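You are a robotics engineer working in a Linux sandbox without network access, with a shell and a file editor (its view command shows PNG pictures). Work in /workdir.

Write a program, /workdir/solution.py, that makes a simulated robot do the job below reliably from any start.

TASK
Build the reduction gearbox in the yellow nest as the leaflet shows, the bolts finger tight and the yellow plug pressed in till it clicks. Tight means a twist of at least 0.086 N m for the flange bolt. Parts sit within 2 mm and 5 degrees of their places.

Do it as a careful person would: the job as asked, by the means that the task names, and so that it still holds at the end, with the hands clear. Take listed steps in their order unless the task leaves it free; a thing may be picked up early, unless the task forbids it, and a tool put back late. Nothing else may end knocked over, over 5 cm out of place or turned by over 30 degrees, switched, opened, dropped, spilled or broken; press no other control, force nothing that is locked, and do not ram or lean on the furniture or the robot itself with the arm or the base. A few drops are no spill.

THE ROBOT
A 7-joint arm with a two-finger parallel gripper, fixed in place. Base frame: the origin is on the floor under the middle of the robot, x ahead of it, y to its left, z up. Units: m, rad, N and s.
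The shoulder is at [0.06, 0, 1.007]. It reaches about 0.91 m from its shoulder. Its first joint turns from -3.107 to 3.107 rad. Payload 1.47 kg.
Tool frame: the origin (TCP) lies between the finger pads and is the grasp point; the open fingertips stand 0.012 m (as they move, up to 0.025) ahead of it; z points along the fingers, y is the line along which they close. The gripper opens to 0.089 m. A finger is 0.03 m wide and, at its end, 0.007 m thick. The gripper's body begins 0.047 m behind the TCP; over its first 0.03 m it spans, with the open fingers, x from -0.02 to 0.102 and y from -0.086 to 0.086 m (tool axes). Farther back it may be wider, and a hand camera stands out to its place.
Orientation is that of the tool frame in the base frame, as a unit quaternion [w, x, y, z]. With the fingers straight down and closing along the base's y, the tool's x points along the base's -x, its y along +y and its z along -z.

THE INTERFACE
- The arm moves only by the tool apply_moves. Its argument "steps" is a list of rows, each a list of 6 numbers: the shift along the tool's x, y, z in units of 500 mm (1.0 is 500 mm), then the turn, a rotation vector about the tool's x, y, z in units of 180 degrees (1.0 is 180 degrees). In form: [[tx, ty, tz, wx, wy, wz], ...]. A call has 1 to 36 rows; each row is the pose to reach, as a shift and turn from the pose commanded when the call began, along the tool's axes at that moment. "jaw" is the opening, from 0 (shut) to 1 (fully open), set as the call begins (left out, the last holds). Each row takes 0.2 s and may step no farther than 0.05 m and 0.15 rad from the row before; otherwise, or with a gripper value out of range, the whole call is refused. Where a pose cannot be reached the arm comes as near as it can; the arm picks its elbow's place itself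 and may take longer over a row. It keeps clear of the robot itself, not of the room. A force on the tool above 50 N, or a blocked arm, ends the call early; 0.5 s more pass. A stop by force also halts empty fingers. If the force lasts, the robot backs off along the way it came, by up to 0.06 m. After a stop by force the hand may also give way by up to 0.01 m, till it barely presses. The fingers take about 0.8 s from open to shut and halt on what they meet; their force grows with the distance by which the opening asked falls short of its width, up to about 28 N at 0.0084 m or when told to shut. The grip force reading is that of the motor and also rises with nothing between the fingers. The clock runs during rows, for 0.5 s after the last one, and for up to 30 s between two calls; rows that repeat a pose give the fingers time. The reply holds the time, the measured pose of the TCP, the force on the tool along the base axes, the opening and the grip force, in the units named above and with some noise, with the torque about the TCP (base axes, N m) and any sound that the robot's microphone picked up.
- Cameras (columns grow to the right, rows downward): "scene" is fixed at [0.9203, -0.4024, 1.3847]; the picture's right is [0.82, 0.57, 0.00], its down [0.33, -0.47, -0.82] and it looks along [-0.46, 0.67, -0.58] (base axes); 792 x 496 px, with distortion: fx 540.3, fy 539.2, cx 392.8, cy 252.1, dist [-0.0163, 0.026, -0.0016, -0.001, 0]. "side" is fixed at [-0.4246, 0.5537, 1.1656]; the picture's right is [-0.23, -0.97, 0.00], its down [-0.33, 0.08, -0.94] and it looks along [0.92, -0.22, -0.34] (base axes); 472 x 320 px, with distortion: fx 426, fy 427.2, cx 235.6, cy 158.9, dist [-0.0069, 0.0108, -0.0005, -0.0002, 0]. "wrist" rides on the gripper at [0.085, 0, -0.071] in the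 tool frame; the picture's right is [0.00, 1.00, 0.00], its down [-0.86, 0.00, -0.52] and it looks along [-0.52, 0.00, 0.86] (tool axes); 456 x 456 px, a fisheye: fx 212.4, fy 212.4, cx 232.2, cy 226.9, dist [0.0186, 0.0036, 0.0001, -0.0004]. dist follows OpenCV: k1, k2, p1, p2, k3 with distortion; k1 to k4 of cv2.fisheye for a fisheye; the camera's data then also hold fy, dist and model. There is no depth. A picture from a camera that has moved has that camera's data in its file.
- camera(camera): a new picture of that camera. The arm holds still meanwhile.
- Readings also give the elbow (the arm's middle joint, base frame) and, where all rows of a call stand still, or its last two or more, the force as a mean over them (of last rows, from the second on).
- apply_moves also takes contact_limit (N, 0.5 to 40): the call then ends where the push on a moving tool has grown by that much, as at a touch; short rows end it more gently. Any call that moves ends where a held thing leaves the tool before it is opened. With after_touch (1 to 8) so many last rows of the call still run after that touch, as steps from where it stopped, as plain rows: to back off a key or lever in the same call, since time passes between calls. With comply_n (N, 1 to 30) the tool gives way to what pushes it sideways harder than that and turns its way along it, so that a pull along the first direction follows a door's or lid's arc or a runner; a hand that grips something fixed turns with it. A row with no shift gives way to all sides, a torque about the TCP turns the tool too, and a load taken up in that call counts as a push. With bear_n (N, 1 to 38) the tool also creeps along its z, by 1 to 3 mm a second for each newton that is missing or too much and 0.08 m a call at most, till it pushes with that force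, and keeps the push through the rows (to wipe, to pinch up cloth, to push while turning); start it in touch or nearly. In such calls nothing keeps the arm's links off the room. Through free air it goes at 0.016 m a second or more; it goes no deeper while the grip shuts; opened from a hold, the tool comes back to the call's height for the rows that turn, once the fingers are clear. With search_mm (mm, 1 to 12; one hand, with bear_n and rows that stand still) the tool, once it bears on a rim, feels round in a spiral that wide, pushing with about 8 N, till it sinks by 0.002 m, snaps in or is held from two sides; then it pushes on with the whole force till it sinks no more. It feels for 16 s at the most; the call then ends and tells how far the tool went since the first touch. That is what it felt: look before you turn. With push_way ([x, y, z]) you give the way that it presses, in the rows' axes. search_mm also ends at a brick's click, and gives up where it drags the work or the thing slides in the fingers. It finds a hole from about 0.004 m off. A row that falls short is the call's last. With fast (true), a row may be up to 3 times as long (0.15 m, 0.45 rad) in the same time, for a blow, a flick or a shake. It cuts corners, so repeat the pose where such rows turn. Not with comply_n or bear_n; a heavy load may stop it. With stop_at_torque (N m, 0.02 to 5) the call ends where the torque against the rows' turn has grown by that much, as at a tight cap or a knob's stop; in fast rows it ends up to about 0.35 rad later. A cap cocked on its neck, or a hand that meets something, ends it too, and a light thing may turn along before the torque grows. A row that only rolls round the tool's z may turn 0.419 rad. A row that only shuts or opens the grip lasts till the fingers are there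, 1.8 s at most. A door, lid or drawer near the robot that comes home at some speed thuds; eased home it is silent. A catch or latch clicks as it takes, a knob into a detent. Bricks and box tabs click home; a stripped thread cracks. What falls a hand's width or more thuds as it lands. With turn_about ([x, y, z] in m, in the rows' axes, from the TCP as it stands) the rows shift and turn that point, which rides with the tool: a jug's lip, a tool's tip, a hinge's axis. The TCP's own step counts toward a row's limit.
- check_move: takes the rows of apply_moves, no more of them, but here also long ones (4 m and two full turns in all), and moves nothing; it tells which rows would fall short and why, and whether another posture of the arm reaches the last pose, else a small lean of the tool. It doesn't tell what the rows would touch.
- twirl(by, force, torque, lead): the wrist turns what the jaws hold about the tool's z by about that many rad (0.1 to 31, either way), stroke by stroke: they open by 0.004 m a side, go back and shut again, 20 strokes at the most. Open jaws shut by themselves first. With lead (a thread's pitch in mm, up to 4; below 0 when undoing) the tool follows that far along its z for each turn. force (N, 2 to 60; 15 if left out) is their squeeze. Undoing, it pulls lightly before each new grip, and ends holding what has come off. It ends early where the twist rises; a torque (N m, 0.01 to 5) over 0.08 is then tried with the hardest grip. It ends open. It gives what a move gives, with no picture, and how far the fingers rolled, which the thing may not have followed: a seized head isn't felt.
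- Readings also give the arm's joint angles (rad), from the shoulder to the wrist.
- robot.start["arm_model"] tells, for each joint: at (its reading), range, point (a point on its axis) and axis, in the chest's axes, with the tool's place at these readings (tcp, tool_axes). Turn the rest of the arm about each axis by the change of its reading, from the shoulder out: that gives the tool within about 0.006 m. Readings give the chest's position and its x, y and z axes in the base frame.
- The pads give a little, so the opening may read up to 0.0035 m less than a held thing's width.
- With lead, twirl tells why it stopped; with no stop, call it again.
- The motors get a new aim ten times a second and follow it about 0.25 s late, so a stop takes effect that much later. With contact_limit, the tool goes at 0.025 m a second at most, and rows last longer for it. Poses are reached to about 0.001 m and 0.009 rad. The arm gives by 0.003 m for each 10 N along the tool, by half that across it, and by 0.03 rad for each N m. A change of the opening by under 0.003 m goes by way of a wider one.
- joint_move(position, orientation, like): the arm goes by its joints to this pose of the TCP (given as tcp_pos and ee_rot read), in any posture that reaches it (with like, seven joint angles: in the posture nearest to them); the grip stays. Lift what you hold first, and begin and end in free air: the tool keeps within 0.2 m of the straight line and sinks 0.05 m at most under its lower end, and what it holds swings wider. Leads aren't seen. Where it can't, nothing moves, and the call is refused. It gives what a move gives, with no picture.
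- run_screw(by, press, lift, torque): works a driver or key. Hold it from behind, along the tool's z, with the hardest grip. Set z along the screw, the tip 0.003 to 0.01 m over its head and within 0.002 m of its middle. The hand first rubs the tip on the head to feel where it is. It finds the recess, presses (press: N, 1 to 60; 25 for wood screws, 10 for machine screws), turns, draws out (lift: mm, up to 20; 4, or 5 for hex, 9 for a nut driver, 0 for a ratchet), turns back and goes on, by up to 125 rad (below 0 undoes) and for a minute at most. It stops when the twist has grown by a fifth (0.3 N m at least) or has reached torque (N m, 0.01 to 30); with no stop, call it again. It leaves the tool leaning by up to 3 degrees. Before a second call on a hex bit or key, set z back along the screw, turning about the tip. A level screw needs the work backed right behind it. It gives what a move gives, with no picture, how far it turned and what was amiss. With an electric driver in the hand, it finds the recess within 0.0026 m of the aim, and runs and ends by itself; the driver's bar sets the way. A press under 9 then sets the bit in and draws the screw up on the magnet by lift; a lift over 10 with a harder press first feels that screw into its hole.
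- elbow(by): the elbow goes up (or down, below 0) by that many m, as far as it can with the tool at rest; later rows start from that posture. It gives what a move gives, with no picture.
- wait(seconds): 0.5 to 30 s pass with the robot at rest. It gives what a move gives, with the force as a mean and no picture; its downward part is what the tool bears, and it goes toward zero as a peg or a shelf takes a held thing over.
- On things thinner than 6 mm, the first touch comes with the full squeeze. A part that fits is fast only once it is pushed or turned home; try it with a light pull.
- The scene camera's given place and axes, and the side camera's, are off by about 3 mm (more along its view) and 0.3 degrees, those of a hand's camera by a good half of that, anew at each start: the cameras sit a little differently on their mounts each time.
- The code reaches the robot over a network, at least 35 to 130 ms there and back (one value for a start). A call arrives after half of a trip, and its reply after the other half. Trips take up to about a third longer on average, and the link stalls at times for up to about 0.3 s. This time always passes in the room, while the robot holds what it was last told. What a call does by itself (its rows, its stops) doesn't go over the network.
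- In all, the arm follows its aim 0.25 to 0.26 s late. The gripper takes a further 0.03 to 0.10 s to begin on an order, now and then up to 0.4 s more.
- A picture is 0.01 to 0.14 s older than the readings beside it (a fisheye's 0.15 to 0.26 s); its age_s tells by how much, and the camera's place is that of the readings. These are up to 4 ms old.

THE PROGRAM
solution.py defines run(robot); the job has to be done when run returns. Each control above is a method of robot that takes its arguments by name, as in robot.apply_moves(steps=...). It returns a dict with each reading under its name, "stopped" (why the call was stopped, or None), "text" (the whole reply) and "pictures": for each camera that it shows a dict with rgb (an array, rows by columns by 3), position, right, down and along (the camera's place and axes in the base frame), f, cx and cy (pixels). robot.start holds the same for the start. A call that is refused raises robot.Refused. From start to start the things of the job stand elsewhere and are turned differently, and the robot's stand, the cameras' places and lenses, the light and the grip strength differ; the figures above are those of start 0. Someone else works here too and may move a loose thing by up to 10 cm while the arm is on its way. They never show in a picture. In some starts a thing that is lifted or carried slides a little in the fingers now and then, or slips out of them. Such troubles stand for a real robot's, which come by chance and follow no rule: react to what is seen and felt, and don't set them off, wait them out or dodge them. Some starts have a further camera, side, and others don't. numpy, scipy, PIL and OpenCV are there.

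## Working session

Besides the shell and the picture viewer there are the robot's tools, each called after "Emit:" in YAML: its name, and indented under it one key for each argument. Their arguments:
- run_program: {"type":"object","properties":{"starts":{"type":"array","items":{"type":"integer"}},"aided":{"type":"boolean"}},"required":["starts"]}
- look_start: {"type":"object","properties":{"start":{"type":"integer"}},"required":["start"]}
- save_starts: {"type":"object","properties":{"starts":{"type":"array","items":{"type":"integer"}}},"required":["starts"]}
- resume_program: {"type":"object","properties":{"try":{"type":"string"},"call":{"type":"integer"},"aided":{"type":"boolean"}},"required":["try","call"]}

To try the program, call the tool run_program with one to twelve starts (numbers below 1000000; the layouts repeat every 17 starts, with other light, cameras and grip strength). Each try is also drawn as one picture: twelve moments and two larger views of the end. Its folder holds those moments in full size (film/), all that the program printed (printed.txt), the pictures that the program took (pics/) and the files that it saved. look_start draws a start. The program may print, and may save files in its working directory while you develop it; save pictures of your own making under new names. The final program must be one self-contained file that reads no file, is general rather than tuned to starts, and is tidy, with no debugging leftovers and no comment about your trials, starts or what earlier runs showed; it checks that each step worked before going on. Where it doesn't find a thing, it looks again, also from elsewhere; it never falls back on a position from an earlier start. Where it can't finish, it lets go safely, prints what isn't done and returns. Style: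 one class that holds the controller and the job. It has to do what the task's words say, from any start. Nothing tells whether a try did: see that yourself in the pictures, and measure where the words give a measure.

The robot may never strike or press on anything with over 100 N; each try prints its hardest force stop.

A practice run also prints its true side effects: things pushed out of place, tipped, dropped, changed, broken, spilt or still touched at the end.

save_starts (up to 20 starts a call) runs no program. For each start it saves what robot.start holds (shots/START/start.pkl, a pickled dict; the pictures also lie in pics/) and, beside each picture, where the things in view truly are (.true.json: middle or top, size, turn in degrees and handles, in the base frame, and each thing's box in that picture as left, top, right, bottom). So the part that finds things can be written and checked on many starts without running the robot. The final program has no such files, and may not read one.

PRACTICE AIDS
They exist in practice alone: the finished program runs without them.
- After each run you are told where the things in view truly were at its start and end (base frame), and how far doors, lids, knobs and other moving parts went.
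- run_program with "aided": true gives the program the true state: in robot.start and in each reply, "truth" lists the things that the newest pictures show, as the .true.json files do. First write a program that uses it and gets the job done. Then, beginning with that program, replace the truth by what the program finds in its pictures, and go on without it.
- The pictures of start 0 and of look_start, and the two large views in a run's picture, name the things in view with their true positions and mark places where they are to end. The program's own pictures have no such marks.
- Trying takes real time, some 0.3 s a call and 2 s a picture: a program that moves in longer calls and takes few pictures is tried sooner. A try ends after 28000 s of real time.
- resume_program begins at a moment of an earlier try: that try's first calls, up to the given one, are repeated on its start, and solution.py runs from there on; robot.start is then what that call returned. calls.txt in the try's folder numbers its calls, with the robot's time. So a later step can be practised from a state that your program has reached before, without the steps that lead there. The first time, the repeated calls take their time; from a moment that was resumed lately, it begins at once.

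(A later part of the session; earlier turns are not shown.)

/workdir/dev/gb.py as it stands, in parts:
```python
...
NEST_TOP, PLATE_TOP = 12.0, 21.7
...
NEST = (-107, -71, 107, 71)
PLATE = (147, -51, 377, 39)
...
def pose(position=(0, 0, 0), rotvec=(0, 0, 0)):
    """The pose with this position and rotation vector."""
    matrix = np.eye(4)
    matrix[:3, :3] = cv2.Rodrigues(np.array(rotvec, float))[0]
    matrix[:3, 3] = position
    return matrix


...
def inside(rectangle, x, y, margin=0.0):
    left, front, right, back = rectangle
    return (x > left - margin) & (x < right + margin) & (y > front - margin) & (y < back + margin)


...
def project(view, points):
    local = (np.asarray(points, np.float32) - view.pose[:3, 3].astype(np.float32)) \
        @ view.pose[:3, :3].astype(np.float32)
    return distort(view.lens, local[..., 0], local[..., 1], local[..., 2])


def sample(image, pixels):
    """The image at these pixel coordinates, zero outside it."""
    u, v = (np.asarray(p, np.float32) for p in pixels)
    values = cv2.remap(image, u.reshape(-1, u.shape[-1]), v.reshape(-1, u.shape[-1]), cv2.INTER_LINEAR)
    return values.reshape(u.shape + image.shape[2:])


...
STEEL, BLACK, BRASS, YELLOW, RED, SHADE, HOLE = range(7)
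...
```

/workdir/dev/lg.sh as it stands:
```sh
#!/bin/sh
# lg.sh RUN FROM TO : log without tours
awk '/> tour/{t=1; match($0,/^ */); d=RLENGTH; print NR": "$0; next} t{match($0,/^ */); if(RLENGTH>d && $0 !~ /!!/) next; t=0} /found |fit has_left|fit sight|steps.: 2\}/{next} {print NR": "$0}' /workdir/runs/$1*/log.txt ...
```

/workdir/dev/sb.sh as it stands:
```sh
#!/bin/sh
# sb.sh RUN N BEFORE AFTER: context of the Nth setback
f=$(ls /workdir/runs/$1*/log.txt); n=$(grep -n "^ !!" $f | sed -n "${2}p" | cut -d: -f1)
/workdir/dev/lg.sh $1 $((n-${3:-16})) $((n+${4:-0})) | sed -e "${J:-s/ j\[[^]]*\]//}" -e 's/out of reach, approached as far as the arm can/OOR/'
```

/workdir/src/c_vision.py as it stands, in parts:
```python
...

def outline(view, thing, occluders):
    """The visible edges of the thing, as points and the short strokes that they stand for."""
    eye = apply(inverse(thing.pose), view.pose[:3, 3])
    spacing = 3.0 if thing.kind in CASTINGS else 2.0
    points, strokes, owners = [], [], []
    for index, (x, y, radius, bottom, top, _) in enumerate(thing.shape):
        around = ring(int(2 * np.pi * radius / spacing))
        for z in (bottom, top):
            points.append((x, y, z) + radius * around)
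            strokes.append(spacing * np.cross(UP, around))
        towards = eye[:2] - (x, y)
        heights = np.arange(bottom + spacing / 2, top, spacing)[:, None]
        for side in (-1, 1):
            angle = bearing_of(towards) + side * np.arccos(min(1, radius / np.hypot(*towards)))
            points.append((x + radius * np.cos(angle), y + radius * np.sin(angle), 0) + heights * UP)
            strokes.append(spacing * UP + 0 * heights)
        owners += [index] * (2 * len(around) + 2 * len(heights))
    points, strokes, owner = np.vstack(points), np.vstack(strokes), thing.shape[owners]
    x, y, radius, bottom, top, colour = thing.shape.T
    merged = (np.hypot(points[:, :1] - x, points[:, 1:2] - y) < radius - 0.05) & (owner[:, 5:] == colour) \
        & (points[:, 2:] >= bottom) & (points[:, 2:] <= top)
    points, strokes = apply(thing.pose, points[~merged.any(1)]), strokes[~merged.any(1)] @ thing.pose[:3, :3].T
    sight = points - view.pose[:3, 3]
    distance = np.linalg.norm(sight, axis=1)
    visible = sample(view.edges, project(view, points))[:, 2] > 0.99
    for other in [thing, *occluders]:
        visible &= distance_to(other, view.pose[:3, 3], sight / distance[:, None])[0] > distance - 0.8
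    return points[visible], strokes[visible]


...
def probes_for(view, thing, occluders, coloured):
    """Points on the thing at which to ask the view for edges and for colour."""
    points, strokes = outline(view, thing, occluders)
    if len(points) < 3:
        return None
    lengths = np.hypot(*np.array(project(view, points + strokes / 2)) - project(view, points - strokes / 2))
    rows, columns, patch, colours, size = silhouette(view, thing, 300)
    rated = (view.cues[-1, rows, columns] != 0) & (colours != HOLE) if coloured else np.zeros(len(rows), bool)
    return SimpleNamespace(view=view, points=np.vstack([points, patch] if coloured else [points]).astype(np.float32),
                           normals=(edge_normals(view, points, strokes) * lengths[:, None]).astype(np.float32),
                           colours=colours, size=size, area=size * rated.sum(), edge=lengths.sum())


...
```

View /workdir/v/m.png

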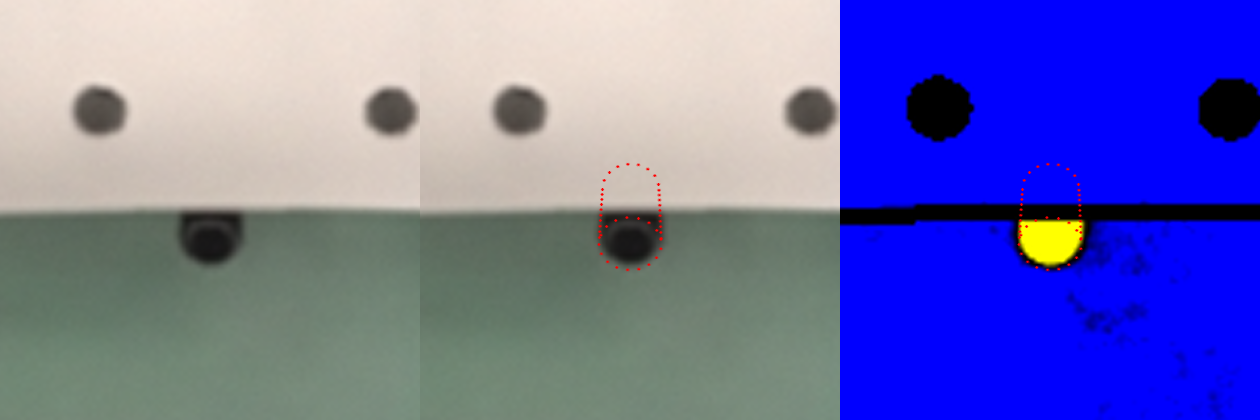

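```bash
cd /workdir; python3 - <<'EOF'
p='src/c_vision.py'; s=open(p).read()
s=s.replace('''def outline(view, thing, occluders):''','''def in_sight(view, points):
    """Which of the points neither the nest nor the plate hides."""
    eye, visible = view.pose[:3, 3], np.ones(len(points), bool)
    for slab, top in ((NEST, NEST_TOP), (PLATE, PLATE_TOP)):
        x, y, _ = (points + (eye - points) * (top - points[:, 2:]) / (eye[2] - points[:, 2:])).T
        visible &= (points[:, 2] > top - 1) | ~inside(slab, x, y)
    return visible


def outline(view, thing, occluders):''')
s=s.replace("visible = sample(view.edges, project(view, points))[:, 2] > 0.99","visible = (sample(view.edges, project(view, points))[:, 2] > 0.99) & in_sight(view, points)")
s=s.replace('''    rated = (view.cues[-1, rows, columns] != 0)''','''    colours[~in_sight(view, patch)] = HOLE
    rated = (view.cues[-1, rows, columns] != 0)''')
open(p,'w').write(s)
EOF
dev/sb.sh 020_start4 1 32; J='s/xx//' W=330 dev/sb.sh 020_start4 2 8;  J='s/xx//' W=330 dev/sb.sh 020_start4 3 6
```

```text
283: fit check_seated gear[37.6 0.1 41. ] tilt0 c0.00 e0.30 a0
284: > fit_part the spacer
285: > pick [spacer[ 84.7 -180.3 0. ] tilt0 c1.09 e0.64 a905 w21 tool [ 84.7 -180.3 29.9] h-85 lean0 -> [37.2 0.4 82.9] h-80 lean0 worth 19.0]
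286: . 291 {steps: 11, jaw: 0.35} [ 83.8 -182.2 88. ] h-85 lean1 err[-0.9 -1.9 -1.9] w30.4 F[-0.4 0.9 0.1] 
287: . 292 jump{} [ 84.8 -180.5 90. ] h-85 lean0 err[ 0.2 -0.2 0.1] w30.4 F[ 0.1 -0.1 -0.6] 
289: pic27
291: sight spacer[ 84.7 -180.3 0. ] tilt0 c1.09 e0.64 a905 => spacer[ 84.7 -180.5 0. ] tilt0 c1.05 e0.63 a513 true-seen [-0.6 0.9 0. ]
294: . 294 {steps: 1} [ 84.8 -180.6 89.9] h-85 lean0 err[ 0.1 -0.1 -0. ] w30.4 F[ 0.7 -0.3 0.2] 
295: . 298 {steps: 14, cl: 5.0} [ 84.4 -180.6 30.8] h-85 lean0 err[-0.3 -0.1 0.9] w30.4 F[0. 0.1 0. ] 
296: . 298 {steps: 1, jaw: 0.0} [ 84.4 -180.8 30.6] h-85 lean0 err[-0.3 -0.2 0.7] w20.9 F[ 1.2 -0.8 0.5] 
297: > insert the spacer [37.5 0. 41. ]
298: . 301 {steps: 11} [ 39. -8.6 159.8] h-80 lean0 err[ 1.8 -8.9 -0.3] w0.1 F[ 0.7 -0.7 0.5] | stopped in row 11: the held thing left the tool; the commanded pose is now the measured one
299: !! the spacer slipped out of the fingers
300: . 302 {steps: 1, jaw: 0.31} [ 39.2 -8.5 159.9] h-80 lean0 err[0.1 0.1 0.1] w27.9 F[ 0.2 -0.4 -1.1] 
301: . 304 {steps: 5} [ 39.2 -10.1 230.1] h-80 lean0 err[ 0.2 -1.5 0.3] w27.9 F[-0.6 -0.6 0.2] 
302: > check_seated the spacer [spacer[ 84.7 -180.3 0. ] tilt0 c1.09 e0.64 a905 w21 tool [ 84.7 -180.5 30.6] h-85 lean0 -> [37.2 0.3 83.6] h-80 lean0 worth 19.0] False
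304: pic28
305: fit measure_case case[-0.6 0.2 12. ] tilt0 c0.00 e0.54 a0
306: case [-0.6 0.2 12. ] -0.20 true-seen [-0.8 1.9 0. ] last spacer [ 33.8 -130.9 -53. ]
307: fit check_seated spacer[36.3 -2.2 53. ] tilt0 c0.00 e0.24 a0
308: > feel_top spacer[36.9 0.1 53. ] tilt0 17 15
309: . 310 {steps: 16, jaw: 0.19} [ 36.7 -0.8 153. ] h-0 lean0 err[-0.2 -0.8 -0.7] w16.9 F[ 0.8 -0.6 -0.4] 
310: . 311 jump{} [ 36.7 -0.2 153.4] h-0 lean0 err[-0.2 -0.3 -0.3] w16.9 F[ 0.1 -0.9 -1. ] 
311: . 316 {steps: 22, cl: 4.0} [37. -0.3 92.5] h-0 lean0 err[ 0.2 -0.4 0.5] w16.9 F[ 0.4 -0.5 0.2] 
313: = -3.46
314: !! the spacer does not sit right
315: !! the spacer does not sit right
562: > pick [bearing[291. 241.9 0. ] tilt0 c1.05 e0.31 a900 w28 tool [290.4 240.7 30.4] h-115 lean10 -> [-36.6 -0.3 102.4] h-25 lean10 worth 14.2]
563: . 598 {steps: 36, jaw: 0.43} [260.7 219.8 341.3] h-104 lean9 err[ -4.9 -0.3 -769. ] w37.7 F[-0.6 -0.8 -0.8] j[ 0.6 0.9 -0.2 0.4 0.1 1.7 0. ] OOR: row 19 (row 19: the arm is stretched; short by 0.023 m and 0.0 rad)
564: . 599 jump{} [260.5 219.5 341.4] h-104 lean9 err[-0.2 -0.4 0.1] w37.7 F[0.4 0.4 0.3] j[ 0.6 0.9 -0.2 0.4 0.1 1.7 0. ] 
565: . 601 {steps: 36, jaw: 0.43} [259.9 218.5 343.5] h-104 lean9 err[ -5.4 -4.5 -1472.6] w37.7 F[ 0.2 -0.2 0.1] j[ 0.6 0.9 -0.2 0.4 0.1 1.7 0. ] OOR: row 3 (row 3: the arm is stretched; short by 0.04 m and 0.0 rad)
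566: . 602 jump{} [260. 218.5 343.4] h-104 lean9 err[ 0.1 -0. -0.1] w37.7 F[0.8 0.2 0.2] j[ 0.6 0.9 -0.2 0.4 0.1 1.7 0. ] 
567: . 603 {steps: 36, jaw: 0.43} [260.8 217.8 345.4] h-104 lean9 err[ -8.9 -7.9 -1459.2] w37.7 F[-0.4 0.1 -0.1] j[ 0.6 0.9 -0.2 0.4 0.1 1.7 0. ] OOR: row 3 (row 3: the arm is stretched; short by 0.031 m and 0.035 rad)
568: . 604 jump{} [260.6 217.8 345.2] h-104 lean9 err[-0.1 0. -0.2] w37.7 F[ 0.2 0.2 -0.3] j[ 0.6 0.9 -0.2 0.4 0.1 1.7 0. ] 
569: !! the arm did not get where it was sent
570: !! the arm did not get where it was sent
639: . 701 jump{} [295.2 218.7 304.5] h-78 lean9 err[-0.1 -0.4 -0.6] w37.5 F[0.8 0.5 0.1] j[ 0.4 1. 0.3 0.4 -0.2 1.6 -0.4] 
640: . 702 {steps: 36, jaw: 0.43} [295.2 218.7 306.6] h-78 lean9 err[ 0.5 -3.6 -1473.8] w37.5 F[-0.3 0.4 -0.3] j[ 0.4 1. 0.3 0.4 -0.2 1.7 -0.4] OOR: row 3 (row 3: the arm is stretched; short by 0.042 m and 0.0 rad)
641: . 703 jump{} [294.9 218.7 307. ] h-78 lean9 err[-0.3 0. 0.4] w37.5 F[ 0.1 -0.1 0.2] j[ 0.4 1. 0.2 0.4 -0.1 1.6 -0.5] 
642: . 705 {steps: 36, jaw: 0.43} [294.5 218.1 308.5] h-78 lean9 err[ 0.4 -7.5 -1459.1] w37.5 F[1. 0.3 0.7] j[ 0.4 1. 0.2 0.4 -0.1 1.6 -0.5] OOR: row 3 (row 3: the arm is stretched; short by 0.029 m and 0.035 rad)
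643: . 706 jump{} [294.4 218. 308.4] h-78 lean9 err[-0.1 -0.1 -0.1] w37.5 F[-0.2 -0.2 -0.6] j[ 0.4 1. 0.2 0.4 -0.1 1.6 -0.5] 
644: !! the arm did not get where it was sent
645: !! the arm did not get where it was sent
```

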